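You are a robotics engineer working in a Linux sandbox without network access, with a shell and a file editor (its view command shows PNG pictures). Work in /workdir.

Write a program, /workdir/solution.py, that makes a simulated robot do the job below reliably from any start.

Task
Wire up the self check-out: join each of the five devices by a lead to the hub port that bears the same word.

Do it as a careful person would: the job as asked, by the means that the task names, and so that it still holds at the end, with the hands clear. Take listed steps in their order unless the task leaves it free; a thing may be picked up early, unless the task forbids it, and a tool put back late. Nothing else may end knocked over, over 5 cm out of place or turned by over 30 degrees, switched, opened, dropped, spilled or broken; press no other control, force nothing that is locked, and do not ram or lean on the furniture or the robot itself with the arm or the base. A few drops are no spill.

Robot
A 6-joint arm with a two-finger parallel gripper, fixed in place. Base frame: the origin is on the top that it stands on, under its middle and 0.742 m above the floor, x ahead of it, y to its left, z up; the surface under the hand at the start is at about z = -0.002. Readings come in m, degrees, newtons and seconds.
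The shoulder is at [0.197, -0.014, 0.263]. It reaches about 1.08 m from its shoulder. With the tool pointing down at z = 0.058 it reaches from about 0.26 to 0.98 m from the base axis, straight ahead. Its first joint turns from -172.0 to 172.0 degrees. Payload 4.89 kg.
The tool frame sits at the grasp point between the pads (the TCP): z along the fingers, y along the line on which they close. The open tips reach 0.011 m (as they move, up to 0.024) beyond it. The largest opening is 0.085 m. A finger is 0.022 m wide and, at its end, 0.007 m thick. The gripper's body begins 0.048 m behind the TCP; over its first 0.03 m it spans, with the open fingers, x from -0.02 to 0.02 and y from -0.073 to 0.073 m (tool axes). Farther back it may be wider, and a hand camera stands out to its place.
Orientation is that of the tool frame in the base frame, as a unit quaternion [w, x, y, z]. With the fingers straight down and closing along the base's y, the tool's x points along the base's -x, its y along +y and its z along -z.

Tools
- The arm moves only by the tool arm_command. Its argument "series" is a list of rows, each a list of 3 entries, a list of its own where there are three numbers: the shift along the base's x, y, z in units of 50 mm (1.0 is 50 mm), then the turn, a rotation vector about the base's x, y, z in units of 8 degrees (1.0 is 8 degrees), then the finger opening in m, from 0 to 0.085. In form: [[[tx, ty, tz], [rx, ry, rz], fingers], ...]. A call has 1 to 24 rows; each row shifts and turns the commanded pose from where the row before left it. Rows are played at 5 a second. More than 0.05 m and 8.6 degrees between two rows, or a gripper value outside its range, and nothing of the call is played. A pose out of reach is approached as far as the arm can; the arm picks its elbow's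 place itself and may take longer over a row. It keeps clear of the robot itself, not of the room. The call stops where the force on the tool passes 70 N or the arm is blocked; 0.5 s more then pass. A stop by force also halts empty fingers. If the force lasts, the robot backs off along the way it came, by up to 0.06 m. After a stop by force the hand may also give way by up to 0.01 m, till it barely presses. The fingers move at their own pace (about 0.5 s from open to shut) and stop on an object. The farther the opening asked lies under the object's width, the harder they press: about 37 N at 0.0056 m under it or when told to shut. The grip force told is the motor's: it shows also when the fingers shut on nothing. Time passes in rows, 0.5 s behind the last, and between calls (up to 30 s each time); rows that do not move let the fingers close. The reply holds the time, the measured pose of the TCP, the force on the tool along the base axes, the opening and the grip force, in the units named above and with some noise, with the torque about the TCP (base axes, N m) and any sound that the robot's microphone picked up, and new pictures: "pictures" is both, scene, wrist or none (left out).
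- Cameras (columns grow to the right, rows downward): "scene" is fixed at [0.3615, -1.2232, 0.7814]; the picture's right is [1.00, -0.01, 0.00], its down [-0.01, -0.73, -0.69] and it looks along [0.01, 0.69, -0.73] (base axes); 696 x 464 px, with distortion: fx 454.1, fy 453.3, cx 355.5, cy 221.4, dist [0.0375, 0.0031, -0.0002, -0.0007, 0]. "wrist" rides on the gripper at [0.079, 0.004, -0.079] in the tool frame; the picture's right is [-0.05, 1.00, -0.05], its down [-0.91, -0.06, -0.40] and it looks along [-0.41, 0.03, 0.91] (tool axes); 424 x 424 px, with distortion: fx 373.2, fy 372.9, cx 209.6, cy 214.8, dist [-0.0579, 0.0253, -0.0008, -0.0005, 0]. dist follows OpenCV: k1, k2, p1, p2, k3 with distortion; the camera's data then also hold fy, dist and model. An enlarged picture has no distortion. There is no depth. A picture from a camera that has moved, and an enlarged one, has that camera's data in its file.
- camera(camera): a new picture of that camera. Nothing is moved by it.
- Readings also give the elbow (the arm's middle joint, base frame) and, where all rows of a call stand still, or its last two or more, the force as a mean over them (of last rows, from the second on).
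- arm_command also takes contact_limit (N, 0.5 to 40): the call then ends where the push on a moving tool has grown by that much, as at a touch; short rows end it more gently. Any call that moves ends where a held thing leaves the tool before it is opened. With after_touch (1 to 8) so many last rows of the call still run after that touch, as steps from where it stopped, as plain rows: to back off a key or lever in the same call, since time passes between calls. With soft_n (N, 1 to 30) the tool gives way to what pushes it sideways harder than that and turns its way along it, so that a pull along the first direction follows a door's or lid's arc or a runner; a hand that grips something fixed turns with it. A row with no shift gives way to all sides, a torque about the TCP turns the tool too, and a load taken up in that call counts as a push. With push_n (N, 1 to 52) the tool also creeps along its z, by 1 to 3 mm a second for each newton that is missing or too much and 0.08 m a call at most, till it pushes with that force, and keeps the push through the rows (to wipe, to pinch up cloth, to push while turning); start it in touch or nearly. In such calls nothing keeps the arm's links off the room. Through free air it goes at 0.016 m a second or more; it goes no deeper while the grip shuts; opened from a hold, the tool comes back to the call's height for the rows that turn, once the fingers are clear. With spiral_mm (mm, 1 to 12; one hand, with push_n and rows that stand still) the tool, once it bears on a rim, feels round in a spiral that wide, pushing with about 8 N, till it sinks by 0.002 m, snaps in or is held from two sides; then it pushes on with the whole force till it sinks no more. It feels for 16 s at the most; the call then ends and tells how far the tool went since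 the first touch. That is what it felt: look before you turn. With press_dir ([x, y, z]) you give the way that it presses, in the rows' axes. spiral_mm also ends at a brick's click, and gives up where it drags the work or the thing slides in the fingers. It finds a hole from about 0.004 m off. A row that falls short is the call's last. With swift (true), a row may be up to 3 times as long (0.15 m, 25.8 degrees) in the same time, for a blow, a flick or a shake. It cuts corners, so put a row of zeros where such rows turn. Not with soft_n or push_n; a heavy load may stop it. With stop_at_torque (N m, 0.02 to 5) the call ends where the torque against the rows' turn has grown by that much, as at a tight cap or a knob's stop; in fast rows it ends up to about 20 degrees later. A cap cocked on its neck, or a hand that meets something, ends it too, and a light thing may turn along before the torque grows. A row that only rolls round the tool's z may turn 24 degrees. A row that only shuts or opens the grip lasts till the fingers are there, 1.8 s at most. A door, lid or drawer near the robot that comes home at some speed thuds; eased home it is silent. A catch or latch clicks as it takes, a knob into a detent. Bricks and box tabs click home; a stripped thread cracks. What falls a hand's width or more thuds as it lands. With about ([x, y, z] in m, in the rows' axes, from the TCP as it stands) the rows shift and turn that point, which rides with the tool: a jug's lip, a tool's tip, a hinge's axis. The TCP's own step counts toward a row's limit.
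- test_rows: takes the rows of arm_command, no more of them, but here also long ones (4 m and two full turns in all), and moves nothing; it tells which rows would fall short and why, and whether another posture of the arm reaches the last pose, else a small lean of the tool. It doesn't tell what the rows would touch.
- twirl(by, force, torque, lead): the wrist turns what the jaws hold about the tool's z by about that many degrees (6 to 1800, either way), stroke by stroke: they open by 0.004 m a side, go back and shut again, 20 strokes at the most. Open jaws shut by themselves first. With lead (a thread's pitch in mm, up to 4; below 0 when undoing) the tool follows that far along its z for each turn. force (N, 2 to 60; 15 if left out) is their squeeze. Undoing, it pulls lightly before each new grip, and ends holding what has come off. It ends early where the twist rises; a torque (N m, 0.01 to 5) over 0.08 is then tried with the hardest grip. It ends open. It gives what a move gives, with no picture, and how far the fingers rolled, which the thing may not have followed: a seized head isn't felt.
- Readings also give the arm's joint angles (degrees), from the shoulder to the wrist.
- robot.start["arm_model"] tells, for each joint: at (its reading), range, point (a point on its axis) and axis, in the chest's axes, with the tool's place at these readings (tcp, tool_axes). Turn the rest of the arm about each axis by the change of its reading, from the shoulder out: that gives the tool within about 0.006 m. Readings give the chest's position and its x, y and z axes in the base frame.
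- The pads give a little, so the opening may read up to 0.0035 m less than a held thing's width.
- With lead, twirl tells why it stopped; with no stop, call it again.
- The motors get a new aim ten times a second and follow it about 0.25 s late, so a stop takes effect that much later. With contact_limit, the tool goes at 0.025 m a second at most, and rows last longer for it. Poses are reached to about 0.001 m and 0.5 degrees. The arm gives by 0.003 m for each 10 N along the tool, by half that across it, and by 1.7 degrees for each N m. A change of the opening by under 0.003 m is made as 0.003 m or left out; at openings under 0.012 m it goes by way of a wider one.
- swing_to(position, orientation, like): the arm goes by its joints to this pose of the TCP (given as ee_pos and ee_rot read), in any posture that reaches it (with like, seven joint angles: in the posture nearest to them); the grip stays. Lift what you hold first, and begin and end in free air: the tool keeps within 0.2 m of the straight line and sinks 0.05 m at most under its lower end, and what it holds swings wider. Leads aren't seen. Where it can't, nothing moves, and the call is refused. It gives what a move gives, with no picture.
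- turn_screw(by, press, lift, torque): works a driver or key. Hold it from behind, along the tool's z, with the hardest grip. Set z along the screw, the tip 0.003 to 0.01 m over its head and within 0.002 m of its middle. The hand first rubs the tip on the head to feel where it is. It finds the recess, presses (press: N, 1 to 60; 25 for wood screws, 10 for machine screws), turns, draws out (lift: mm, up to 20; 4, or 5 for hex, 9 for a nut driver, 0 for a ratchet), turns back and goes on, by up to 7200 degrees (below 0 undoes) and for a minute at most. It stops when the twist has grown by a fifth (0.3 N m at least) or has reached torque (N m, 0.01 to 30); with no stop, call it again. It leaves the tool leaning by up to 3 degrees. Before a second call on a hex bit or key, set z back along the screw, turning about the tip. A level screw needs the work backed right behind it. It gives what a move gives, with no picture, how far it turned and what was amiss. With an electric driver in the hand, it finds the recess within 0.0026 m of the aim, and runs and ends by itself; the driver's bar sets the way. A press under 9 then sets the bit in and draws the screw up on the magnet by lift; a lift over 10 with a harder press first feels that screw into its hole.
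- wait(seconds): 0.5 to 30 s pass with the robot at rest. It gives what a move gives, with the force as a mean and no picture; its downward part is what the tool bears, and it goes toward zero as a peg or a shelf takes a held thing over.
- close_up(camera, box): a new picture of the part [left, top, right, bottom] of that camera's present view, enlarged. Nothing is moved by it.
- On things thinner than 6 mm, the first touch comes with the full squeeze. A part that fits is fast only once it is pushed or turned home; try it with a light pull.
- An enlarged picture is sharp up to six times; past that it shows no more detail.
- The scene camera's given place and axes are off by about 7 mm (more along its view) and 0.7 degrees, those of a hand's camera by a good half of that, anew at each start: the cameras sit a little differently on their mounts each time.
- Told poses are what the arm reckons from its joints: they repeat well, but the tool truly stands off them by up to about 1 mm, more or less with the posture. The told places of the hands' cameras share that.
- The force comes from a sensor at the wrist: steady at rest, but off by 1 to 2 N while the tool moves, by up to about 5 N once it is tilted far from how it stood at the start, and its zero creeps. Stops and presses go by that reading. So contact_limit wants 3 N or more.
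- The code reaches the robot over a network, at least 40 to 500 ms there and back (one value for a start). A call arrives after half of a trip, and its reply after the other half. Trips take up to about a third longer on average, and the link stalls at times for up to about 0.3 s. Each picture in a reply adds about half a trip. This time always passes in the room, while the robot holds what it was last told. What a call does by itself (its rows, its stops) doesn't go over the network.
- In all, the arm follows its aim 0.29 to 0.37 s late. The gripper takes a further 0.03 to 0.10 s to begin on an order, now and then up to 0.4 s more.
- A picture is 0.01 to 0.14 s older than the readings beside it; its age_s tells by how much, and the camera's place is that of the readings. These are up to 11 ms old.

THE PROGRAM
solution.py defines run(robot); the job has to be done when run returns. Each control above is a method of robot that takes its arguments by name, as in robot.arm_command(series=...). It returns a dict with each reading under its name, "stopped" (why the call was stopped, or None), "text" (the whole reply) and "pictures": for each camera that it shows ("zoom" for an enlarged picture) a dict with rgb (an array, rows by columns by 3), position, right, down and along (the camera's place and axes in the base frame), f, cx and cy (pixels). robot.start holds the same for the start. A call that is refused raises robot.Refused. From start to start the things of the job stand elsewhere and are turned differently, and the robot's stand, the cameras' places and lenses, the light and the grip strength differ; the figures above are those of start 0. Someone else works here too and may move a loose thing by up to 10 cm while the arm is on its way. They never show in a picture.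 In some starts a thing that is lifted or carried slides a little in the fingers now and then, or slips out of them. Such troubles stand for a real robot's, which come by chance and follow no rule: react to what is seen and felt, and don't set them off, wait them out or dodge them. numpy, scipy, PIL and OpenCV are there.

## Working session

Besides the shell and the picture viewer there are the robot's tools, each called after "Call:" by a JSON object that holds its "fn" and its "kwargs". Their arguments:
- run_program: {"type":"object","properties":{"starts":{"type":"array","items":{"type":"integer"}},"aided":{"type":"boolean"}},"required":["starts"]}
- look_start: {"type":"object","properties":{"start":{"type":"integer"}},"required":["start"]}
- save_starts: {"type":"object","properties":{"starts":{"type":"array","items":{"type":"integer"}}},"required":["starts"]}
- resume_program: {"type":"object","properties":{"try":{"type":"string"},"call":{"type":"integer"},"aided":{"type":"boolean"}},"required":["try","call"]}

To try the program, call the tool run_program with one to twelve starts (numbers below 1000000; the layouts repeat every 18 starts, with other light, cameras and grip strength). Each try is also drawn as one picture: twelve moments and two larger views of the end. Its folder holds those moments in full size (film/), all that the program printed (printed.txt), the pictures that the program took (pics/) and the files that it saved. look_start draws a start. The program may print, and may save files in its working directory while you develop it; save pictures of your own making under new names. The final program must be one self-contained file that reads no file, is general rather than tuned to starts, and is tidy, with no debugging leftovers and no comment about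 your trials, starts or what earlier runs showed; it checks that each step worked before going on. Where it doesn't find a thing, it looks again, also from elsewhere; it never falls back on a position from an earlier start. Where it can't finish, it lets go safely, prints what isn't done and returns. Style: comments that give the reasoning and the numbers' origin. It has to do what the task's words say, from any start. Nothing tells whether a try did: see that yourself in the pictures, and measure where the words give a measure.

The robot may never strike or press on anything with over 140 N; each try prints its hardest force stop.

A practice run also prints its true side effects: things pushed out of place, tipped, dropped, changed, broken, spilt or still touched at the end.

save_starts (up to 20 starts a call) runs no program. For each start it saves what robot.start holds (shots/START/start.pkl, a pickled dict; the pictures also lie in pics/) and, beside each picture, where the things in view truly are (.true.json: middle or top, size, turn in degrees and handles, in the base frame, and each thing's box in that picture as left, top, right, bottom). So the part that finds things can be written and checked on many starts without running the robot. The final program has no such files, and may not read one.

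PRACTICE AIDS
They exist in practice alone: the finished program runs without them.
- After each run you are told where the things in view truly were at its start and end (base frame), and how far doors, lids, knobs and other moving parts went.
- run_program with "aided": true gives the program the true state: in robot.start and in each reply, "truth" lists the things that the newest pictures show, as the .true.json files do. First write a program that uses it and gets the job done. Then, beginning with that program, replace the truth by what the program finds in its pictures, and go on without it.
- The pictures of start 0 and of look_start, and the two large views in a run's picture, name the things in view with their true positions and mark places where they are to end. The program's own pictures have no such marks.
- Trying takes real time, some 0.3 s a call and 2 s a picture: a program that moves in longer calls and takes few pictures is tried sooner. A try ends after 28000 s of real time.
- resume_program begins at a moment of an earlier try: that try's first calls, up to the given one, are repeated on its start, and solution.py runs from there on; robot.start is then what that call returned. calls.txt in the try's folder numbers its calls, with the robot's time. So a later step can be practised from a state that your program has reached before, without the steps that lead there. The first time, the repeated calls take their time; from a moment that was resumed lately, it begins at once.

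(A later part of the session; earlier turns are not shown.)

```bash
cd /workdir; cat src/c_hub.py src/d_cal.py src/e_ports.py
```

```text
# ---------------------------------------------------------------- finding the hub

HUB_DEPTH, HUB_LENGTH, HUB_HEIGHT = 0.10, 0.26, 0.07


def box_mean(image, heading, x_range, y_range, cell):
    """For each cell of a map, its mean over a turned rectangle placed at that cell."""
    half = int(np.hypot(np.abs(x_range).max(), np.abs(y_range).max()) / cell) + 1
    x, y = np.mgrid[-half:half + 1, -half:half + 1] * cell
    c, s = np.cos(np.radians(heading)), np.sin(np.radians(heading))
    weight = 1.0
    for along, (low, high) in ((c * x + s * y, x_range), (c * y - s * x, y_range)):
        weight = weight * np.clip(np.minimum(along - low, high - along) / cell + 0.5, 0, 1)
    return cv2.filter2D(image, -1, (weight / weight.sum()).astype(np.float32))


def hub_guesses(view, around, radius, cell, headings):
    """Likely frames of the hub's front foot (x into the hub), the best first."""
    span = np.arange(-radius, radius, cell)
    floor = grid(Pose(around), span, span)
    reach = np.linalg.norm(floor, axis=-1)
    workspace = view.shows(floor) & (reach > 0.3) & (reach < 1.0)
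    if not workspace.any():
        return []
    light = view.rgb.max(-1)
    wood = np.percentile(view.sample(floor, light)[workspace], 60)
    stroke = np.ones((int(0.02 / cell) | 1,) * 2)
    layers = [cv2.morphologyEx(view.sample(floor + z * UP, light), cv2.MORPH_OPEN, stroke)
              for z in np.linspace(0.005, HUB_HEIGHT - 0.005, 3)]
    dark = np.clip(1.8 - 2 * np.max(layers, 0) / wood, 0, 1) * view.shows(floor)
    top = view.sample(floor + HUB_HEIGHT * UP, cv2.GaussianBlur(view.rgb.min(-1), (0, 0), 1))
    ground = cv2.morphologyEx(top, cv2.MORPH_OPEN, stroke)
    letters = np.clip(3 * (top - ground) / wood, 0, 1) * (ground < 0.7 * wood)
    half = HUB_LENGTH / 2
    scores = []
    for heading in headings:
        body = box_mean(dark, heading, (0, HUB_DEPTH), (-half, half), cell)
        before = box_mean(dark, heading, (-0.05, 0), (-half, half), cell)
        name = box_mean(letters, heading, (0.008, 0.032), (-0.8 * half, 0.8 * half), cell)
        blank = box_mean(letters, heading, (0.04, HUB_DEPTH), (-half, half), cell)
        faces_robot = floor @ turn(UP, heading)[:, 0] > 0
        scores.append(np.clip(body - before, 0, 1) * (name - blank) * workspace * faces_robot)
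    best, which = np.max(scores, 0), np.argmax(scores, 0)
    guesses = []
    for _ in range(3):
        at = np.unravel_index(best.argmax(), best.shape)
        if best[at] < 0.05:
            break
        guesses.append(level_pose(floor[at], headings[which[at]]))
        best[np.linalg.norm(floor - floor[at], axis=-1) < 0.15] = 0
    return guesses



def find_hub(arm):
    """Find the hub in the scene camera's picture and confirm it from above with the hand camera."""
    around = arm.pose.p * [1, 1, 0]
    for swing in (0, 30, -60):          # the arm itself may be what hides it
        if swing:
            arm.play(arm.kin.joint_way(arm.joints, arm.joints + [swing, 0, 0, 0, 0, 0]))
        for view in (arm.scene_picture, arm.picture):
            for guess in hub_guesses(view(), around, 0.6, 0.005, np.arange(0, 360, 4)):
                arm.kin.row = guess
                if arm.aim_camera(guess.out([0, 0, 0.03]), stations(guess, 0.42, 70)):
                    headings = heading_of(guess.R[:, 0]) + np.arange(-12, 12.1, 1.5)
                    for hub in hub_guesses(arm.picture(), guess.p, 0.25, 0.003, headings)[:1]:
                        arm.kin.row = hub
                        return
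    raise Trouble("the hub is not to be seen")

# ---------------------------------------------------------------- calibrating the hand camera

def table_matches(arm, views, spot, cell):
    """Pixels at which two views show the same bit of wood grain, as (view, view, rays, rays)."""
    span = np.arange(-0.2, 0.2, cell)
    plane = grid(Pose([spot[0], spot[1], arm.kin.table]), span, span)
    grains, usable = [], []
    for view in views:
        shade = np.log(view.sample(plane).sum(-1) + 30)
        grain = cv2.GaussianBlur(shade, (0, 0), 1) - cv2.GaussianBlur(shade, (0, 0), 8)
        grains.append((128 + 127 * np.tanh(grain / 0.08)).astype(np.uint8))
        seen = view.shows(plane) & (view.sample(plane, ndimage.maximum_filter(view.fingers, 45)) == 0)
        flat = ndimage.minimum_filter(np.abs(grain) < 0.2, 15)          # leads and plugs stand out more than wood
        usable.append(ndimage.minimum_filter(seen & (arm.kin.row.into(plane)[..., 0] < -0.01), 25) & flat)
    matches = []
    for a, b in itertools.combinations(range(len(views)), 2):
        first = cv2.goodFeaturesToTrack(grains[a], 80, 0.01, 12, blockSize=15,
                                        mask=(usable[a] & usable[b]).astype(np.uint8))
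        if first is None:
            continue
        second = cv2.calcOpticalFlowPyrLK(grains[a], grains[b], first, None, winSize=(25, 25), maxLevel=2)[0]
        back = cv2.calcOpticalFlowPyrLK(grains[b], grains[a], second, None, winSize=(25, 25), maxLevel=2)[0]
        alike = [cv2.matchTemplate(cv2.getRectSubPix(grains[a], (25, 25), p[0].tolist()),
                                   cv2.getRectSubPix(grains[b], (25, 25), q[0].tolist()),
                                   cv2.TM_CCOEFF_NORMED).item() > 0.8 for p, q in zip(first, second)]
        good = (np.linalg.norm(back - first, axis=-1)[:, 0] < 0.3) & alike
        if good.any():
            rays = [views[k].local_rays(views[k].project(plane[0, 0] + np.pad(at[good, 0, ::-1], ((0, 0), (0, 1))) * cell))
                    for k, at in ((a, first), (b, second))]
            # Wood grain fixes a match across its lines only, so each gets a weight by direction.
            slopes = np.array([np.reshape(np.gradient(cv2.getRectSubPix(grains[a], (25, 25), p.tolist()) / 1.0), (2, -1))
                               for p in first[good, 0]])
            strength, axes = np.linalg.eigh(slopes @ slopes.swapaxes(1, 2))
            matches.append((a, b, *rays, axes * (strength / strength[:, 1:])[:, None] ** 0.75))
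    return matches


def fit_mount(arm, views, spot):
    """Find the camera's true place on the hand and the table's height; gives the median miss and the matches' count."""
    def unpack(x):
        return Pose(x[:3] * MM, from_rotvec(np.radians(x[3:6]))), x[6] * MM

    def misses(x):
        correction, table = unpack(x)
        cameras = [view.told @ correction for view in views]

        def on_table(k, rays):
            rays = rays @ cameras[k].R.T
            return (cameras[k].p + rays * (table - cameras[k].p[2]) / rays[:, 2:])[:, :2]
        height = np.mean([camera.p[2] for camera in cameras]) - table
        return np.concatenate([np.einsum("ni,nij->nj", on_table(a, first) - on_table(b, second), weights).ravel()
                               for a, b, first, second, weights in matches]) / MM * 0.2 / height

    x = np.zeros(7)
    for cell in (0.0015, 0.001, 0.0007):
        matches = table_matches(arm, views, spot, cell)
        if not matches:
            return np.inf, 0
        x = optimize.least_squares(misses, x, loss="soft_l1", f_scale=0.1).x
        arm.correction, arm.kin.table = unpack(x)
        for view in views:
            view.pose = view.told @ arm.correction
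    left = np.abs(misses(x))
    return np.median(left), len(left) // 2



def calibrate(arm):
    """The told place of the hand camera is some millimetres off, too much for a port, and heights differ.

    Both follow from pictures of the same wood grain, taken from several sides and with the camera rolled.
    """
    row, views = arm.kin.row, []
    #         x      y     distance, elevation, bearing, roll
    looks = ((0.0, 0.0, 0.3, 85, 0, 0), (0.06, 0.07, 0.2, 60, 0, -50), (-0.04, 0.07, 0.2, 60, 90, -100),
             (-0.02, -0.07, 0.2, 85, 0, -100), (-0.05, 0.0, 0.2, 60, 180, -40), (0.0, -0.08, 0.2, 60, -90, 30),
             (0.0, 0.08, 0.2, 85, 0, 100), (0.06, -0.06, 0.2, 60, 0, 100))
    for ahead in (-0.2, -0.16):
        for x, y, distance, elevation, bearing, roll in looks:
            if arm.aim_camera(row.out([ahead + x, y, 0]), stations(row, distance, elevation, bearing),
                              roll * np.array([1, 0.8, 0.6, 0.4])):
                views.append(arm.picture())
        miss, count = fit_mount(arm, views, row.out([ahead, 0, 0]))
        if miss < 0.4 and count > 150:
            row.p[2] = arm.kin.table
            return
    raise Trouble("the hand camera's pictures of the table do not agree")

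# ---------------------------------------------------------------- finding the ports

PORT_HEIGHT = 0.038
PORT_SIZES = {"usb": (12.3 * MM, 5.0 * MM), "network": (12.0 * MM, 8.4 * MM), "jack": (4.0 * MM, 4.0 * MM)}


def port_outline(kind, size):
    """Stretches of a port's rim: for each, points (z, y) on it and their outward normals."""
    half = np.array(PORT_SIZES[kind][::-1]) * size / 2
    if kind == "jack":
        angles = np.radians(np.arange(0, 360, 15)).reshape(8, 3)
        normals = np.stack([np.sin(angles), np.cos(angles)], -1)
        return normals * half, normals
    sides = np.repeat([(1, 0), (0, 1), (-1, 0), (0, -1)], 2, 0)[:, None]
    along = np.tile([[0.15, 0.45, 0.75], [-0.15, -0.45, -0.75]], (4, 1))[..., None]
    return (sides + along * sides[..., ::-1]) * half, sides * np.ones_like(along)


def ports_in(view, face, half_width, half_height, cell, kinds=tuple(PORT_SIZES)):
    """Ports round the origin of an upright face: (kind, point), the plainest first.

    On light and dark housings alike, a port is dark all over and has a lighter rim all round.
    """
    plane = grid(face, np.arange(-half_height, half_height, cell), np.arange(-half_width, half_width, cell), (2, 1))
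    shade = cv2.GaussianBlur(np.log(view.sample(plane).mean(-1) + 15), (0, 0), 0.12 * MM / cell)
    seen = ndimage.minimum_filter(view.shows(plane), int(0.014 / cell), mode="constant")

    def moved(image, by):
        return cv2.warpAffine(image, np.array([[1, 0, -by[1] / cell], [0, 1, -by[0] / cell]]), image.shape[::-1])

    scores, forms = [], list(itertools.product(kinds, (0.9, 0.95, 1, 1.05, 1.1)))
    for kind, size in forms:
        points, normals = port_outline(kind, size)
        rim, inner = (np.array([np.mean([moved(shade, at) for at in stretch], 0) for stretch in points + normals * out])
                      for out in (0.25 * MM, -0.5 * MM))
        core = np.ones((np.array(PORT_SIZES[kind][::-1]) * 0.55 / cell).astype(int) | 1)
        contrast = rim - np.maximum(inner, cv2.dilate(shade, core))
        scores.append(np.minimum(contrast.mean(0), 1.5 * contrast.min(0)) * seen)
    best, which = np.max(scores, 0), np.argmax(scores, 0)
    found = []
    while best.max() > 0.25:
        at = np.unravel_index(best.argmax(), best.shape)
        apart = np.linalg.norm(plane - plane[at], axis=-1)
        weight = np.maximum(best - 0.7 * best[at], 0) * (apart < 1 * MM)
        found.append((forms[which[at]][0], np.average(plane.reshape(-1, 3), 0, weight.ravel())))
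        best[:, apart[at[0]] < 0.022] = 0      # letters of the word above it may look like a small port
    return found


def crossing(sightings):
    """The point nearest to some lines of sight (eye, point), and by how much each one misses it."""
    eyes, points = np.array(sightings).swapaxes(0, 1)
    rays = unit(points - eyes)
    across = np.eye(3) - rays[:, :, None] * rays[:, None]
    middle = np.linalg.solve(across.sum(0) + 1e-6 * np.eye(3), np.einsum("nij,nj->i", across, eyes) + 1e-6 * points[-1])
    return middle, np.linalg.norm(np.einsum("nij,nj->ni", across, middle - eyes), axis=1)


class Port:
    """A port's kind and middle, with the pictures and lines of sight that they come from."""

    def __init__(self, kind, point):
        self.kind, self.p = kind, point
        self.sightings, self.views = [], []
        self.sure = False

    def sight(self, arm):
        """Look at it enlarged from where the camera is, and cross that line of sight with the earlier ones."""
        view = arm.close_up(self.p + 0.008 * UP, 0.075)
        found = ports_in(view, Pose(self.p, arm.kin.row.R), 0.02, 0.012, 0.2 * MM, [self.kind])
        if found:
            self.sightings.append((view.pose.p, found[0][1]))
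            self.views.append(view)
            self.p = crossing(self.sightings)[0]
        return bool(found)

    def measure(self, arm):
        """Sight it from both sides, till three lines of sight meet within a millimetre."""
        for elevation, bearing in ((45, -25), (45, 25), (62, 0), (30, 0), (55, 45), (55, -45)):
            if arm.aim_camera(self.p, stations(arm.kin.row, 0.2, elevation, bearing), (150, 180, 210)):
                self.sight(arm)
            if len(self.sightings) >= 3 and bearing >= 0:
                self.p, misses = crossing(self.sightings)
                self.sure = misses.max() < 1 * MM
                if self.sure:
                    return
                if len(misses) > 3:
                    del self.sightings[misses.argmax()], self.views[misses.argmax()]


def in_line(ports, row, within):
    """The largest set of these ports that lie on one level line."""
    local = row.into(np.reshape([port.p for port in ports], (-1, 3)))
    best = []
    for a, b in itertools.combinations(local, 2):
        off = np.linalg.norm(np.cross(local - a, unit((b - a) * [1, 1, 0])), axis=1)
        best = max(best, [port for port, by in zip(ports, off) if by < within], key=len)
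    return best


def survey_ports(arm):
    """The ten ports from left to right. The row's frame is set anew from them."""
    ports = []
    for distance, elevation, count in ((0.24, 40, 9), (0.2, 52, 12), (0.2, 30, 14)):
        row = arm.kin.row
        for y in np.linspace(0.5, -0.5, count) * np.sign(row.into(arm.pose.p)[1]):
            spot = row.out([0, y, PORT_HEIGHT])
            if not arm.aim_camera(spot, stations(row, distance, elevation)):
                continue
            for kind, point in ports_in(arm.close_up(spot, 0.18), Pose(spot, row.R), 0.09, 0.035, 0.3 * MM):
                if all(abs(row.into(point)[1] - row.into(port.p)[1]) > 0.025 for port in ports):
                    ports.append(Port(kind, point))
            for port in ports[:]:
                if not port.sure and abs(row.into(port.p)[1] - y) < 0.2 and arm.lens.shows(port.p, 25):
                    if not port.sight(arm) and not port.sightings:
                        ports.remove(port)
        for port in ports[::-1]:
            if not port.sure:
                port.measure(arm)
        ports = in_line([port for port in ports if port.sure], row, 4 * MM)
        ports.sort(key=lambda port: -row.into(port.p)[1])
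        if len(ports) >= 5:
            x, y, _ = row.into([port.p for port in ports]).T
            slope, ahead = np.polyfit(y, x, 1)
            arm.kin.row = row @ level_pose([ahead, 0, 0], -np.degrees(np.arctan(slope)))
        if len(ports) == 10:
            return ports
    raise Trouble(f"found {len(ports)} ports in place of ten")


# ---------------------------------------------------------------- reading the words

def word_pictures(port, row):
    """The word over a port, seen square on, from its last few pictures. It stands 19 mm over the port's middle."""
    cell = 0.2 * MM
    plane = grid(Pose(port.p, row.R), np.arange(0.009, 0.028, cell), np.arange(-0.023, 0.023, cell), (2, 1))
    shades = [np.log(view.sample(plane).mean(-1) + 15) for view in port.views[-3:]]
    return [cv2.GaussianBlur(shade, (0, 0), 1.5) - cv2.GaussianBlur(shade, (0, 0), 8) for shade in shades]


def same_word(first, second, row):
    """How alike the words over two ports look, 0 to 1, be they light on dark or dark on light."""
    def alike(a, b):
        return max(np.abs(cv2.matchTemplate(a, cv2.resize(b[12:-12, 15:-15], None, fx=size, fy=size),
                                            cv2.TM_CCOEFF_NORMED)).max() for size in (0.95, 1, 1.05))
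    return np.median([alike(a, b) for a, b in itertools.product(word_pictures(first, row), word_pictures(second, row))])


def pair_ports(ports, row):
    """Pairs of a hub port and the device's port that has the same kind and word."""
    by_distance = sorted(ports, key=lambda port: abs(row.into(port.p)[1]))
    on_hub, on_devices = by_distance[:5], by_distance[5:]
    alike = np.array([[same_word(a, b, row) if a.kind == b.kind else 0 for b in on_devices] for a in on_hub])
    chosen = optimize.linear_sum_assignment(alike, maximize=True)
    if alike[chosen].min() == 0:
        raise Trouble("the hub's ports and the devices' do not pair up")
    return [(on_hub[a], on_devices[b]) for a, b in zip(*chosen)]
```

```bash
cd /workdir; cat src/f_plugs.py src/g_grasp.py; cat dev/log.py dev/e7.py dev/x.py dev/e8.py dev/mk.sh
```

```text
# ---------------------------------------------------------------- finding the plugs

# Lengths of the metal nose, the body and the strain relief, then the body's width and height, in mm.
PLUG_SIZES = {"usb": (9.0, 28.7, 10.3, 17.4, 10.3),
              "network": (13.0, 28.7, 10.3, 15.4, 12.3),
              "jack": (14.0, 28.7, 10.3, 11.4, 11.4)}
PLUG_ROUNDING = 1.85 * MM
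RELIEF_RADII = (3.9 * MM, 2.65 * MM)

# For each colour of lead: its plugs' kind, and the ranges of hue (degrees), saturation and
# brightness (as a part of the table's) that it takes on in any light.
LEADS = {"grey": ("usb", (-60, 300), (0, 0.38), (0.42, 2.2)),
         "red": ("jack", (-18, 23), (0.55, 1), (0.45, 2)),
         "blue": ("network", (188, 232), (0.42, 1), (0.4, 2)),
         "black": ("usb", (-60, 300), (0, 1), (0, 0.42)),
         "yellow": ("network", (32, 76), (0.5, 1), (0.65, 3))}
WOOD = ((15, 75), (0.25, 1), (0.15, 1))


def in_ranges(rgb, ranges, bright):
    hue, saturation, value = np.moveaxis(cv2.cvtColor(rgb, cv2.COLOR_RGB2HSV), -1, 0)
    values = ((hue + 60) % 360 - 60, saturation, value / bright)
    return np.all([(low <= v) & (v <= high) for v, (low, high) in zip(values, ranges)], 0)


class Lead:
    """A lead's looks and the shape of its plugs. A plug's frame lies where nose and body meet, x along the nose."""

    def __init__(self, name, scale):
        self.name = name
        self.kind, *self.colour = LEADS[name]
        self.nose, self.body, self.relief, self.width, self.height = np.array(PLUG_SIZES[self.kind]) * MM * scale
        self.middle = np.array([-self.body / 2, 0, 0])
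        self.half = np.array([self.body, self.width, self.height]) / 2
        self.radii = np.array(RELIEF_RADII) * scale

    def has_colour(self, rgb, view):
        wood = view.rgb[in_ranges(view.rgb, WOOD, 255) & (view.fingers == 0)].max(-1)
        # The camera's own exposure brings a table to about 150; that and the wood itself are trusted alike.
        return in_ranges(rgb, self.colour, np.sqrt(150 * np.percentile(np.append(wood, 150), 70)))

    def outline(self, eye):
        """The plug's outline as seen from a point of its own frame: points, directions along it, outward normals."""
        core, stretches = self.half - PLUG_ROUNDING, []
        for axis, sides in itertools.product(range(3), itertools.product((-1, 1), repeat=2)):
            corner = np.insert(sides, axis, 0)
            if np.sum(corner * (eye - self.middle) > core) == 1:        # just one of the edge's faces shows
                along = np.eye(3)[axis]
                normal = unit(np.cross(along, self.middle + corner * core - eye))
                normal *= np.sign(normal @ corner)
                count = round(core[axis] / (1.3 * MM))
                stretches += [(self.middle + (corner + k * along) * core + PLUG_ROUNDING * normal, along, normal)
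                              for k in (2 * np.arange(count) + 1) / count - 1]
        on_body = len(stretches)
        along = np.array([1.0, 0, 0])
        for side, k in itertools.product((-1, 1), (0.13, 0.37, 0.61, 0.85)):
            normal = side * unit(np.cross(along, eye))
            stretches.append((np.interp(k, (0, 1), self.radii) * normal - (self.body + k * self.relief) * along,
                              along, normal))
        points, along, normals = np.swapaxes(stretches, 0, 1)

        # Where the body and the relief overlap in the picture, no edge shows.
        sight = points[:, None] + unit(points - eye)[:, None] * np.arange(-25, 25, 1.5)[:, None] * MM
        over_body = box_distance(sight, self.middle - self.half, self.middle + self.half).min(1) < 0.5 * MM
        over_relief = box_distance(sight, (-self.body - 2 * self.relief, 0, 0), (-self.body, 0, 0)).min(1) < self.radii[0]
        shown = ~np.concatenate([over_relief[:on_body], over_body[on_body:]])
        return points[shown], along[shown], normals[shown]


def shades(rgb):
    """Colours on a scale where light and shade count for less than hue."""
    colour = np.log(rgb + 25)
    return colour - 0.4 * colour.mean(-1, keepdims=True)


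def plug_guesses(view, lead, spot, radius, row, count):
    """Frames of the likeliest plugs lying round a spot: even patches of their colour and size, unlike their rim."""
    span = np.arange(-radius - 0.03, radius + 0.03, MM)
    plane = grid(Pose([spot[0], spot[1], row.p[2] + lead.height / 2]), span, span)
    rgb = cv2.GaussianBlur(view.sample(plane), (0, 0), 0.8)
    likely = ndimage.minimum_filter(lead.has_colour(rgb, view), 4) & ndimage.minimum_filter(view.sees(plane), 15)
    at = np.argwhere((likely & (row.into(plane)[..., 0] < 0))[30:-30:2, 30:-30:2]) * 2 + 30
    if not len(at):
        return []
    colour, cells = shades(rgb).reshape(-1, 3), at @ (len(span), 1)
    inner, outer = lead.width / MM / 2 - 3.5, lead.width / MM / 2 + 4.5
    # Probes in mm from the body's middle: on the body and the relief; beside both, and on the nose.
    inside = [(x, y) for x in (-10, 0, 10) for y in (-inner, inner)] + [(-18, 0), (-22, 0)]
    outside = [(x, side * y) for x, y in ((-9, outer), (0, outer), (9, outer), (-21, 7), (20, 3)) for side in (-1, 1)]
    headings, scores = np.arange(0, 360, 10), []
    for heading in headings:
        steps = np.round(np.array(inside + outside) @ turn(UP, heading)[:2, :2].T).astype(int) @ (len(span), 1)
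        probes = colour[steps[:, None] + cells]
        flanks = probes[0:6:2].mean(0), probes[1:6:2].mean(0)       # one of them may be a side in the shade
        unlike = np.min([np.linalg.norm(probes - flank, axis=-1) for flank in flanks], 0)
        spread = unlike[:len(inside)].mean(0) + 0.1
        scores.append(np.mean(np.log(unlike[len(inside):] + 0.02), 0) - np.log(spread))
    best, which, guesses = np.max(scores, 0), np.argmax(scores, 0), []
    while len(guesses) < count and best.max() > -0.3:
        k = best.argmax()
        guesses.append(level_pose(plane[tuple(at[k])], headings[which[k]]) @ Pose(-lead.middle))
        best[np.linalg.norm(at - at[k], axis=1) < 14] = -np.inf
    return guesses


def edge_profiles(view, lead, plug, within):
    """How much like the plug's edge the picture is at offsets from each bit of the outline, and how the bits move.

    That edge is a sharp step, from a colour that is common just inside the outline to one common outside it.
    """
    points, along, normals = lead.outline(plug.into(view.pose.p))
    seen = view.sees(plug.out(points)[None])[0]
    points, along, normals = points[seen], along[seen], normals[seen]
    pixel = np.linalg.norm(plug.p - view.pose.p) / view.focal[0]
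    reach = int(2 * within / pixel) + 5
    offsets = np.arange(-reach, reach + 1) * pixel / 2
    strength = np.zeros((0, len(offsets) - 6))
    if seen.any():
        across = points[:, None] + np.append(offsets, np.array([-3, -1.5, 1.5, 4]) * MM)[:, None] * normals[:, None]
        colour = shades(np.mean([view.sample(plug.out(across + k * MM * along[:, None]))
                                 for k in np.linspace(-1, 1, 5)], 0))
        colour, inner, outer = np.split(colour, (-4, -2), 1)
        like_inner, like_outer = (((spatial.distance.cdist(colour.reshape(-1, 3), common.reshape(-1, 3), "sqeuclidean")
                                    + 0.05 ** 2) ** -2).sum(1).reshape(colour.shape[:2]) for common in (inner, outer))
        inward = like_inner / (like_inner + like_outer)
        step = np.linalg.norm(colour[:, 5:-1] - colour[:, 1:-5], axis=-1)
        sharp = step / (ndimage.maximum_filter1d(step, 7, axis=1) + 0.05)       # 0.05: about the step that grain and noise make
        strength = sharp * np.sqrt(np.maximum(inward[:, :-6] - inward[:, 6:], 0))
    return offsets[3:-3], strength, np.hstack([normals, np.cross(points - lead.middle, normals)]), points


def moved_plug(lead, plug, change):
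    """The plug shifted along, and turned (radians) about, its own axes through its middle."""
    return plug @ Pose(lead.middle + change[:3], from_rotvec(change[3:])) @ Pose(-lead.middle)


def rating(lead, points, strengths):
    """How well an outline shows, 0 to 1. Relief, back, sides and front count alike, the worst of them most."""
    part = np.digitize(points[:, 0], (-lead.body - 0.5 * MM, -lead.body + PLUG_ROUNDING, -PLUG_ROUNDING))
    fits = [strengths[part == k].mean(0) for k in np.unique(part)]
    return (np.mean(fits, 0) + np.min(fits, 0)) / 2 if len(fits) >= 2 else np.zeros(strengths.shape[1:])


def fit_quality(view, lead, plug):
    _, strength, _, points = edge_profiles(view, lead, plug, 0.4 * MM)
    return rating(lead, points, strength.max(1))


def fit_plug(views, lead, guess, doubt, within=3 * MM):
    """Draw the plug's outline onto the edges in some pictures. Gives its frame and how well it fits.

    The doubt tells how far off the guess may be: mm along and degrees about the plug's own axes.
    """
    doubt = np.array(doubt) * np.repeat([MM, np.radians(1)], 3)
    change, plug = np.zeros(6), guess
    for blur in np.geomspace(within / 2, 0.25 * MM, 7):
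        normal, pull = np.eye(6), -change
        for view in views:
            offsets, strength, moves, _ = edge_profiles(view, lead, plug, 3 * blur)
            weights = strength ** 4 * np.exp(-0.5 * (offsets / blur) ** 2) + 1e-9
            trust = weights.max(1, initial=0) / blur ** 2
            moves = moves * doubt
            normal += moves.T * trust @ moves
            pull += moves.T * trust @ (weights @ offsets / weights.sum(1))
        change = change + np.linalg.solve(normal, pull)
        plug = moved_plug(lead, guess, change * doubt)
    return plug, np.mean([fit_quality(view, lead, plug) for view in views])


def search_plug(view, lead, guess, doubt):
    """Fit a plug that may be farther off: first try a lattice of frames, out to twice the doubt."""
    changes = np.array(list(itertools.product(*[np.linspace(-2 * d, 2 * d, 17) if d >= 1 else [0] for d in doubt])))
    changes *= np.repeat([MM, np.radians(1)], 3)
    offsets, strength, moves, points = edge_profiles(view, lead, guess, 9 * MM)
    mesh = 0.5 * MM / (offsets[1] - offsets[0])         # edges are made as broad as the lattice's mesh
    strength = ndimage.gaussian_filter1d(ndimage.maximum_filter1d(strength, 2 * int(mesh) + 1), mesh / 2)
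    strengths = [np.interp(changes @ move, offsets, profile, 0, 0) for move, profile in zip(moves, strength)]
    best = rating(lead, points, np.reshape(strengths, (-1, len(changes)))).argmax()
    return fit_plug([view], lead, moved_plug(lead, guess, changes[best]), doubt, 2 * MM)


def fit_lying(view, lead, guess):
    """Fit a plug that lies flat on the table, whichever way round it points."""
    doubt = (4, 2, 0, 0, 0, 8)
    first = search_plug(view, lead, guess, doubt)
    # A nose that mirrors the plug's own colour draws the outline forward, so one try starts from farther back.
    others = (Pose([-5 * MM, 0, 0]), level_pose(2 * lead.middle, 180), level_pose(2 * lead.middle + [6 * MM, 0, 0], 180))
    return max([first] + [search_plug(view, lead, first[0] @ other, doubt) for other in others], key=lambda fit: fit[1])


# ---------------------------------------------------------------- choosing a grip

DOWN = np.diag([-1.0, 1.0, -1.0])       # the tool in a plug's frame: fingers down its sides, the camera behind it
HOVER = 0.052                           # over a grip, from where the hand may travel


def side_grip(lead, lean, flip=0):
    """The tool's frame in that of a lying plug, the hand leaning back by so many degrees.

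    The pads end 1 mm over the plug's underside and 4.5 mm behind its shoulder, which has to meet the housing.
    """
    rot = turn((0, 1, 0), -lean) @ DOWN @ turn(UP, flip)
    tip = [-4.5 * MM - PAD_HALF * abs(rot[0, 0]), 0, -lead.height / 2 + 1 * MM + PAD_HALF * abs(rot[2, 0])]
    return Pose(tip - TIP * rot[:, 2], rot)


def corner_grip(lean, roll):
    """The same for a plug that stands out of a port, taken across two opposite edges with the hand rolled aside."""
    rot = turn((1, 0, 0), roll) @ turn((0, 1, 0), -lean) @ DOWN
    return Pose([-0.018, 0, 0] - 0.013 * rot[:, 2], rot)


def finger_points(opening):
    """Points all over the two fingers' ends, in the tool frame. They are 7 mm thick at the tip, then 13 mm."""
    section = [(0, 24), (3.5, 24), (7, 24), (7, 21), (10, 18), (13, 18), (13, 12), (13, 5), (0, 18), (0, 12), (0, 5)]
    return np.array([(x, side * (opening / 2 + y * MM), z * MM)
                     for x in np.linspace(-PAD_HALF, PAD_HALF, 7) for side in (-1, 1) for y, z in section])


def distance_from_plug(points, lead, plug):
    local = plug.into(points)
    nose = np.array(PORT_SIZES[lead.kind]) / 2
    return np.min([box_distance(local, lead.middle - lead.half, lead.middle + lead.half),
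                   box_distance(local, (0, *-nose), (lead.nose, *nose)),
                   box_distance(local, (-lead.body - lead.relief, 0, 0), (-lead.body, 0, 0)) - lead.radii.mean()])


def workable(kin, poses, opening=0.03):
    """Can the arm work through these poses, without its wrist flipping round between two of them?"""
    joints, spare, room = kin.check(poses, opening, working=True)
    return spare.min() > 2 and room.min() > 0 and np.abs(np.diff(joints, axis=0)).max(initial=0) < 60


def fits_port(kin, lead, frame, grip):
    """Can the arm bring a plug in this grip into the port with this frame, with 2 mm to spare on each side?"""
    return workable(kin, [frame @ Pose([x, y, 0]) @ grip
                          for x in (-lead.nose - 0.015, 0) for y in (-2 * MM, 2 * MM)])

import pickle, time, traceback
class Logged:
    def __init__(s,robot):
        s._r=robot; s.start=robot.start; s.Refused=robot.Refused; s.log=[]; s.n=0; s.npic=len(robot.start['pictures']); s.tag=''
        s.log.append(dict(call=0,name='start',tag='',out=s._strip(robot.start)))
    def _strip(s,o):
        o=dict(o); o['pictures']={c:{k:v for k,v in p.items() if k!='rgb'} for c,p in o.get('pictures',{}).items()}; return o
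    def __getattr__(s,name):
        def f(**k):
            o=getattr(s._r,name)(**k); s.n+=1
            e=dict(call=s.n,name=name,args=k,tag=s.tag,out=s._strip(o))
            for c,p in o.get('pictures',{}).items():
                e['pic']=s.npic; s.npic+=1
            s.log.append(e); s.last=o
            return o
        return f
    def mark(s,tag,**k):
        s.tag=tag; s.log.append(dict(call=s.n,name='mark',tag=tag,data=k))
    def save(s): pickle.dump(s.log,open('log.pkl','wb'))
def run(robot):
    robot=Logged(robot)
    try: go(robot)
    except Exception: print(traceback.format_exc())
    robot.save()
np.set_printoptions(suppress=True,linewidth=200,precision=2)
def go(robot):
    arm=Arm(robot)
    robot.mark('top'); find_hub(arm)
    robot.mark('cal',p=arm.kin.row.p.copy(),R=arm.kin.row.R); calibrate(arm)
    robot.mark('survey'); ports=survey_ports(arm); hub=arm.kin.row
    robot.mark('state',state=dict(cp=arm.correction.p.tolist(),cR=arm.correction.R.tolist(),table=float(arm.kin.table),hp=hub.p.tolist(),hR=hub.R.tolist(),ports=[(p.kind,p.p.tolist()) for p in ports]),sight=[p.sightings for p in ports])
    print('state at',robot.n)
    T={}
    for y in np.linspace(0.42,-0.42,5)*np.sign(hub.into(arm.pose.p)[1]):
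        robot.mark('table',y=y)
        if arm.aim_camera(hub.out([-0.14,y,0.0]),stations(hub,0.36,85)):
            v=arm.picture()
            for t in robot.last['truth']:
                if 'plug' in t['name'] and v.shows(np.array(t['centre']),30) and abs(hub.into(t['centre'])[1]-y)<0.13:
                    T[(t['name'],)+tuple(np.round(t['centre'],2))]=t
                    robot.mark('zoom',t=t); arm.close_up(np.array(t['centre']),0.09)
    for t in list(T.values())[::-1]:
        P=level_pose(t['centre'],t['yaw']+90)
        for be in (-70,70):
            if arm.aim_camera(P.p,stations(P,0.2,60,be)):
                robot.mark('near',t=t); arm.close_up(P.p,0.085)
def run(robot):
    robot=Logged(robot)
    try: go(robot)
    except Exception: print(traceback.format_exc())
    robot.save()
np.set_printoptions(suppress=True,linewidth=200,precision=1)
ARM=[]
def restore(robot):
    if 'arm_model' not in robot.start: print('no model'); robot.start['arm_model']=MODEL
    arm=Arm(robot); S=STATE; ARM.append(arm)
    arm.correction=Pose(S['cp'],S['cR']); arm.kin.table=S['table']; arm.kin.row=Pose(S['hp'],S['hR'])
    return arm,[Pose(p,S['hR']) for k,p in S['ports']]
DIM={'usb':(0.0085,0.0165,0.010,0.0466),'network':(0.012,0.015,0.012,0.050),'jack':(0.013,0.011,0.011,0.051)}
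def truth(robot,name,near):
    T=[t for t in robot.arm_command(series=[[[0,0,0],[0,0,0],ARM[0].opening]],pictures='both')['truth'] if t['name']==name+' plug']
    return min(T,key=lambda t:np.linalg.norm(t['centre']-near))
def tplug(arm,t,kind):
    return level_pose([*t['centre'][:2],arm.kin.table+DIM[kind][2]/2],t['yaw']+90)@Pose([DIM[kind][3]/2-DIM[kind][0],0,0])
def grasp(kind,lean,skew=0,front=0.005):
    R=turn([0,1,0],-lean)@np.diag([-1.,1,-1])
    c=np.array([-0.022*np.cos(np.radians(lean))-front,0,-DIM[kind][2]/2+0.0008+abs(np.sin(np.radians(skew)))*(DIM[kind][1]/2+0.007)])
    return Pose(rot=turn([1,0,0],skew))@Pose(c-R@[0.011,0,0.0243],R)
def say(tag,arm,o,port,G):
    P=port.inverse()@arm.pose@G.inverse()
    extra=[l for l in o['text'].split('\n') if l.split(':')[0] not in ('clock','ee_pos','ee_rot','ft_force','torque','grip_width','grip_force','joint angles','elbow','chest position','chest axes',"joints allow a turn about the tool's z of")]
    print(tag,P.p*1000,np.degrees(to_rotvec(P.R)),'F',arm.force@port.R,'w',o['grip_width'],o['grip_force'],*extra)
def pick(robot,arm,name,kind,port,G):
    t=truth(robot,name,port.p); P=tplug(arm,t,kind)
    arm.go_to((P@G).shifted(0.055*UP),0.03); arm.line((P@G).shifted(0.004*UP)); arm.settle_at(P@G)
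    say('grip',arm,arm.grip(0),P,G)
    arm.play(through([arm.pose,arm.pose.shifted(0.035*UP),port@Pose([-0.025,0,0])@G],step=0.02))
def tsay(robot,name,port,near=None):
    t=truth(robot,name,port.p if near is None else near); print('  truth',port.into(t['centre'])*1000,round(t['yaw']+90-heading_of(port.R[:,0])+180)%360-180,t['tilt'],t['foot_top_z'],t['size'])

def snap(arm,name,target,w=0.06):
    cv2.imwrite('s%02d_%s.png'%(len(SN),name),arm.close_up(target,w).rgb[...,::-1].astype(np.uint8)); SN.append(name)
SN=[]
def deep(lean,skew,x=-0.017,z=0.013):
    R=turn([1,0,0],skew)@turn([0,1,0],-lean)@np.diag([-1.,1,-1])
    return Pose(np.array([x,0,0])-R@[0,0,z],R)
def go(robot):
    arm,ports=restore(robot); name,kind='blue','network'; port=ports[5]; d=port.R[:,0]; n=0.012
    G=grasp(kind,20)
    t=truth(robot,name,ports[8].p); P=tplug(arm,t,kind)
    arm.go_to((P@G).shifted(0.055*UP),0.03); arm.line((P@G).shifted(0.004*UP)); arm.settle_at(P@G)
    say('grip',arm,arm.grip(0),P,G)
    arm.play(through([arm.pose,arm.pose.shifted(0.035*UP),port@Pose([-0.025,0,0])@G],step=0.02))
    arm.settle_at(port@Pose([-n-0.002,0,0])@G)
    say('in',arm,arm.line(port@Pose([-0.004,0,0])@G,0.002,contact_limit=12),port,G)
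    say('in',arm,arm.grip(0.028),port,G); tsay(robot,name,port); snap(arm,'half',port.out([-0.02,0,0]))
    G=deep(20,-30); x=-0.0055
    arm.line(port@Pose([x,0,0])@G); arm.settle_at(port@Pose([x,0,0])@G); snap(arm,'open',port.out([-0.02,0,0]))
    say('regrip',arm,arm.grip(0),port,G); tsay(robot,name,port); snap(arm,'shut',port.out([-0.02,0,0]))
    for k in range(4): say('  out',arm,arm.shift(-0.003*d),port,G)
    arm.shift(-0.02*d); tsay(robot,name,port);  snap(arm,'out',(arm.pose@G.inverse()).out([-0.0145,0,0]))
    port=ports[9]
    say('far',arm,arm.line(port@Pose([-0.03,0,0])@G,0.025),port,G)
    arm.settle_at(port@Pose([-n-0.002,0,0])@G); tsay(robot,name,port); snap(arm,'far',(arm.pose@G.inverse()).out([-0.0145,0,0]))
    for dy,dz in ((0,0),(0.001,0),(0.0015,0),(0.002,0),(-0.001,0),(-0.0015,0),(-0.002,0),(0,0.001),(0,0.0015),(0,0.002),(0,-0.001),(0,-0.0015),(0,-0.002)):
        arm.settle_at(port@Pose([-n-0.002,dy,dz])@G)
        say('in %.1f %.1f'%(dy*1e3,dz*1e3),arm,arm.line(port@Pose([-0.004,dy,dz])@G,0.002,contact_limit=8),port,G)
        arm.line(port@Pose([-n-0.003,0,0])@G)
    arm.settle_at(port@Pose([-n-0.002,0.0025,0.002])@G); tsay(robot,name,port)
    o=arm.play([arm.pose]*2,push_n=18,press_dir=d.tolist(),spiral_mm=5); say('spiral',arm,o,port,G); print(o['clock']-robot.log[-2]['out']['clock'])
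    tsay(robot,name,port); snap(arm,'spiral',(arm.pose@G.inverse()).out([-0.0145,0,0]))
    arm.grip(0.028); arm.shift(-0.05*arm.pose.R[:,2])
#!/bin/bash
cd /workdir; (cat src/*.py dev/log.py dev/model.py; python3 dev/state.py $1; cat dev/x.py $2) > solution.py; python3 -c "import solution"
```

```bash
cd /workdir; cat v/lib.py v/fake.py v/why.py v/sn.py v/s8.py v/s9.py; ls; ls tries 2>/dev/null | tail -30
```

```text
import pickle,glob,os,sys,time
for _f in sorted(glob.glob('/workdir/src/*.py')): exec(compile(open(_f).read(),_f,'exec'))
def load(run,rgb=True):
    d='/workdir/runs/'+run
    L=pickle.load(open(d+'/log.pkl','rb'))
    fs=sorted(glob.glob(d+'/pics/*.png'),key=lambda f:(int(os.path.basename(f).split('_')[0]),f))
    n=sum('pic' in e for e in L); off=len(fs)-n
    k=0
    for e in L:
        if 'pic' in e: e['file']=fs[off+k]; k+=1
    return L
def view(e,corr=None):
    p=dict(list(e['out']['pictures'].values())[0]); p['rgb']=cv2.imread(e['file'])[...,::-1]
    return View(p,corr or Pose())
def save(ims,n,f='v/a.png',sc=1):
    ims=[np.dstack([i]*3) if i.ndim==2 else i for i in ims]
    H=max(i.shape[0] for i in ims)+2;W=max(i.shape[1] for i in ims)+2
    m=np.zeros(((len(ims)+n-1)//n*H,n*W,3),np.uint8)
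    for k,i in enumerate(ims): m[k//n*H:k//n*H+i.shape[0],k%n*W:k%n*W+i.shape[1]]=np.clip(i,0,255)
    if sc!=1: m=cv2.resize(m,None,fx=sc,fy=sc,interpolation=cv2.INTER_AREA)
    cv2.imwrite('/workdir/'+f,m[...,::-1])
np.set_printoptions(suppress=True,linewidth=200,precision=3)
def survey_run(i): return os.path.basename(sorted(glob.glob(f'/workdir/runs/009_start{i}')+glob.glob(f'/workdir/runs/010_start{i}'))[0])
def state_of(L): return [e for e in L if e['name']=='mark' and e['tag']=='state'][-1]
class Rep:
    def __init__(s,L): s.start=L[0]['out']; s.L=L
    def camera(s,camera):
        e=[e for e in s.L if 'pic' in e and 'wrist' in e['out']['pictures']][0]; p=dict(e['out']['pictures']['wrist']); p['rgb']=cv2.imread(e['file']); return {'pictures':{'wrist':p}}
KIND={'grey':'usb','black':'usb','blue':'network','yellow':'network','red':'jack'}
DIM={'usb':np.array((9,17,10.5,48))*MM,'network':np.array((12.5,15.5,12.5,52))*MM,'jack':np.array((13.5,11.5,11.5,53))*MM}
def world(i):
    L=load(survey_run(i)); S=state_of(L)['data']['state']; arm=Arm(Rep(L))
    arm.correction=Pose(S['cp'],S['cR']); arm.kin.table=S['table']; arm.kin.row=Pose(S['hp'],S['hR'])
    ports=[(k,Pose(p,S['hR'])) for k,p in S['ports']]
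    sc=np.linalg.norm(ports[2][1].p-ports[6][1].p)/0.192
    T={}
    for x in L:
        for t in x.get('out',{}).get('truth',[]):
            if 'plug' in t['name']: T[(t['name'],)+tuple(np.round(t['centre'],3))]=t
    U=[]
    for t in T.values():
        if not any(u['name']==t['name'] and np.linalg.norm(np.subtract(u['centre'],t['centre']))<0.005 for u in U): U.append(t)
    return L,arm,ports,sc,U
def tplug(arm,t,sc):
    d=DIM[KIND[t['name'].split()[0]]]*sc
    return level_pose([*t['centre'][:2],arm.kin.table+d[2]/2],t['yaw']+90)@Pose([d[3]/2-d[0],0,0])
def hview(arm,L,e):
    k=[i for i,x in enumerate(L) if x is e][0]
    while 'ee_pos' not in L[k].get('out',{}): k-=1
    arm.note(L[k]['out'])
    p=dict(list(e['out']['pictures'].values())[0]); p['rgb']=cv2.imread(e['file'])[...,::-1]
    return arm.hand_view(p)
def draw(v,lead,P,im=None,col=(255,0,255)):
    im=v.rgb.astype(np.uint8).copy() if im is None else im
    for p in v.project(P.out(lead.outline(P.into(v.pose.p))[0])): cv2.circle(im,(int(p[0]*16),int(p[1]*16)),20,col,-1,cv2.LINE_AA,4)
    return im
def tpl(arm,t,lead): return level_pose([*t['centre'][:2],arm.kin.table+lead.height/2],t['yaw']+90)@Pose([(lead.body+lead.relief-lead.nose)/2,0,0])
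def diff(A,B): D=A.inverse()@B; return np.r_[D.p*1000,np.degrees(to_rotvec(D.R))]
class Fake:
    class Refused(Exception): pass
    def __init__(s,i):
        s.start=pickle.load(open(f'/workdir/shots/{i}/start.pkl','rb')); s.P=pose_of(s.start); s.k=Kinematics(s.start); s.t=0
    def rep(s):
        q=Rotation.from_matrix(s.P.R).as_quat(); j=s.k.solve(s.P.p[None],s.P.R[None])[0][0]
        return {'ee_pos':s.P.p,'ee_rot':q[[3,0,1,2]],'ft_force':[0,0,0],'grip_width':s.g,'joint angles':np.insert(j,2,0),'stopped':None}
    def arm_command(s,series,**k):
        for t,r,g in series:
            assert np.linalg.norm(t)<=1 and np.linalg.norm(r)*8<=8.6
            s.P=Pose(s.P.p+np.array(t)*0.05,from_rotvec(np.radians(np.array(r)*8))@s.P.R); s.g=g; s.t+=0.2
        s.t+=0.8
        return s.rep()
    def camera(s,camera): return s.start
def hubs():
    f='/workdir/v/hubs.pkl'
    if not os.path.exists(f):
        H=[]
        for i in range(18):
            s=Fake(i).start
            h=hub_guesses(View(s['pictures']['scene']),np.array(s['ee_pos'])*[1,1,0],0.6,0.005,np.arange(0,360,2))[0][1]; H.append((h.p,h.R))
        pickle.dump(H,open(f,'wb'))
    return [Pose(*h) for h in pickle.load(open(f,'rb'))]
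def why(self,pose,opening=0.03):
    p,rot=pose.p[None],pose.R[None]
    joints, spare, links = self.solve(p, rot)
    outline = hand_outline(opening, with_pads=False)
    hand = p[:, None] + np.einsum("nij,kj->nki", rot, outline[:, :3])
    balls = np.concatenate([hand, links[:, 7:]], 1); local=self.row.into(balls)
    names=['fing']*4+['fing2']*4+['knuck']*4+['box']*4+['cam','body','flange']+['fore%d'%k for k in range(7)]+['end','centre']
    r=np.concatenate([outline[:, 3], [0.065] * 9]); r2=np.concatenate([outline[:, 3], [0.077] * 7, [0.06] * 2])
    D={'table':balls[...,2]-self.table-r-.004,'dev':box_distance(local, (0, -0.55, -1), (0.2, 0.55, 0.1))-r-.004,'aer':box_distance(local, (0.045, -0.55, -1), (0.2, 0.55, 0.17))-r-.004,'wall':0.27-local[...,0]-r-.004,
       'plate':box_distance(balls, (-0.14, -0.215, -1), (0.153, 0.14, 0.105))-r2-.008,'post':np.linalg.norm(balls[..., :2] - (-0.1, -0.146), axis=-1) - 0.035-r2-.008,'foot':box_distance(balls, self.pivot - 0.2 * UP, self.pivot) - 0.07-r2-.008}
    limbs = np.linalg.norm(hand[:, :, None] - links[:, None, :14], axis=-1)-(outline[:, 3, None] + np.repeat([0.085, 0.043], 7))-.008
    D['upper']=limbs[:,:,:7].min(2); D['forearm']=limbs[:,:,7:].min(2)
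    return ('spare %.0f %s '%(spare[0],joints[0].round()) if spare[0]<2 else '')+' '.join('%s/%s %.0f'%(k,names[v[0].argmin()],v.min()*1000) for k,v in D.items() if v.min()<0)
exec(open('/workdir/v/lib.py').read())
d=sorted(glob.glob('/workdir/runs/*'))[-1] if len(sys.argv)<2 or sys.argv[1]=='-' else '/workdir/runs/'+sys.argv[1]
ims=[]
for f in sorted(glob.glob(d+'/s[0-9]*.png')):
    im=cv2.imread(f)[...,::-1].copy(); cv2.putText(im,os.path.basename(f)[:-4],(5,20),0,0.7,(255,255,255),2); ims.append(im)
save(ims,int(sys.argv[2]) if len(sys.argv)>2 else 4,sc=float(sys.argv[3]) if len(sys.argv)>3 else 0.7)
exec(open('v/lib.py').read())
PORT={'grey':(1,2),'black':(0,3),'yellow':(4,9),'blue':(5,8),'red':(6,7)}
def rng(l): return '%d..%d'%(min(l),max(l)) if l else '-'
for i in range(18):
    L,arm,ports,sc,T=world(i); row=arm.kin.row; kin=arm.kin
    PL=[(Lead(t['name'].split()[0],sc),t) for t in T]; PL=[(l,tpl(arm,t,l)) for l,t in PL]
    for n in LEADS:
        mine=sorted([x for x in PL if x[0].name==n],key=lambda x:-row.into(x[1].p)[1])
        for (lead,P),k in zip(mine,PORT[n]):
            port=ports[k][1]; res={}
            for flip in (0,180):
                ls=range(-30,60,5)
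                a=[l for l in ls if workable(kin,[P@side_grip(lead,l,flip),(P@side_grip(lead,l,flip)).shifted(HOVER*UP)])]
                b=[l for l in ls if fits_port(kin,lead,port,side_grip(lead,l,flip))]
                res[flip]=(a,b)
            pts=(P@side_grip(lead,25)).out(finger_points(lead.width+0.004))
            cl=min([distance_from_plug(pts,l,Q) for l,Q in PL if Q is not P]+[-row.into(pts)[:,0].max()])
            if not (25 in res[0][0] and 25 in res[0][1]) or cl<0.002:
                print(i,n,k,'pick',rng(res[0][0]),'port',rng(res[0][1]),'| flipped pick',rng(res[180][0]),'port',rng(res[180][1]),'clear %.1f'%(cl*1000),'' if set(res[0][0])&set(res[0][1]) else 'NO0')
exec(open('v/lib.py').read()); exec(open('v/why.py').read())
for i,k in ((3,9),(6,9),(9,0),(11,0),(12,0),(13,9),(14,0),(15,0),(0,4)):
    L,arm,ports,sc,T=world(i); lead=Lead('black' if k==0 else 'yellow',sc); port=ports[k][1]
    print(i,port.p,round(heading_of(port.R[:,0])))
    for flip,l in ((0,0),(0,5),(0,10),(0,20),(180,0),(180,10),(180,25)):
        print('   ',flip,l,' || '.join(why(arm.kin,port@Pose([x,0,0])@side_grip(lead,l,flip)) for x in (-lead.nose-0.015,0)))
dev
pics
runs
shots
solution.py
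src
start0
v
```

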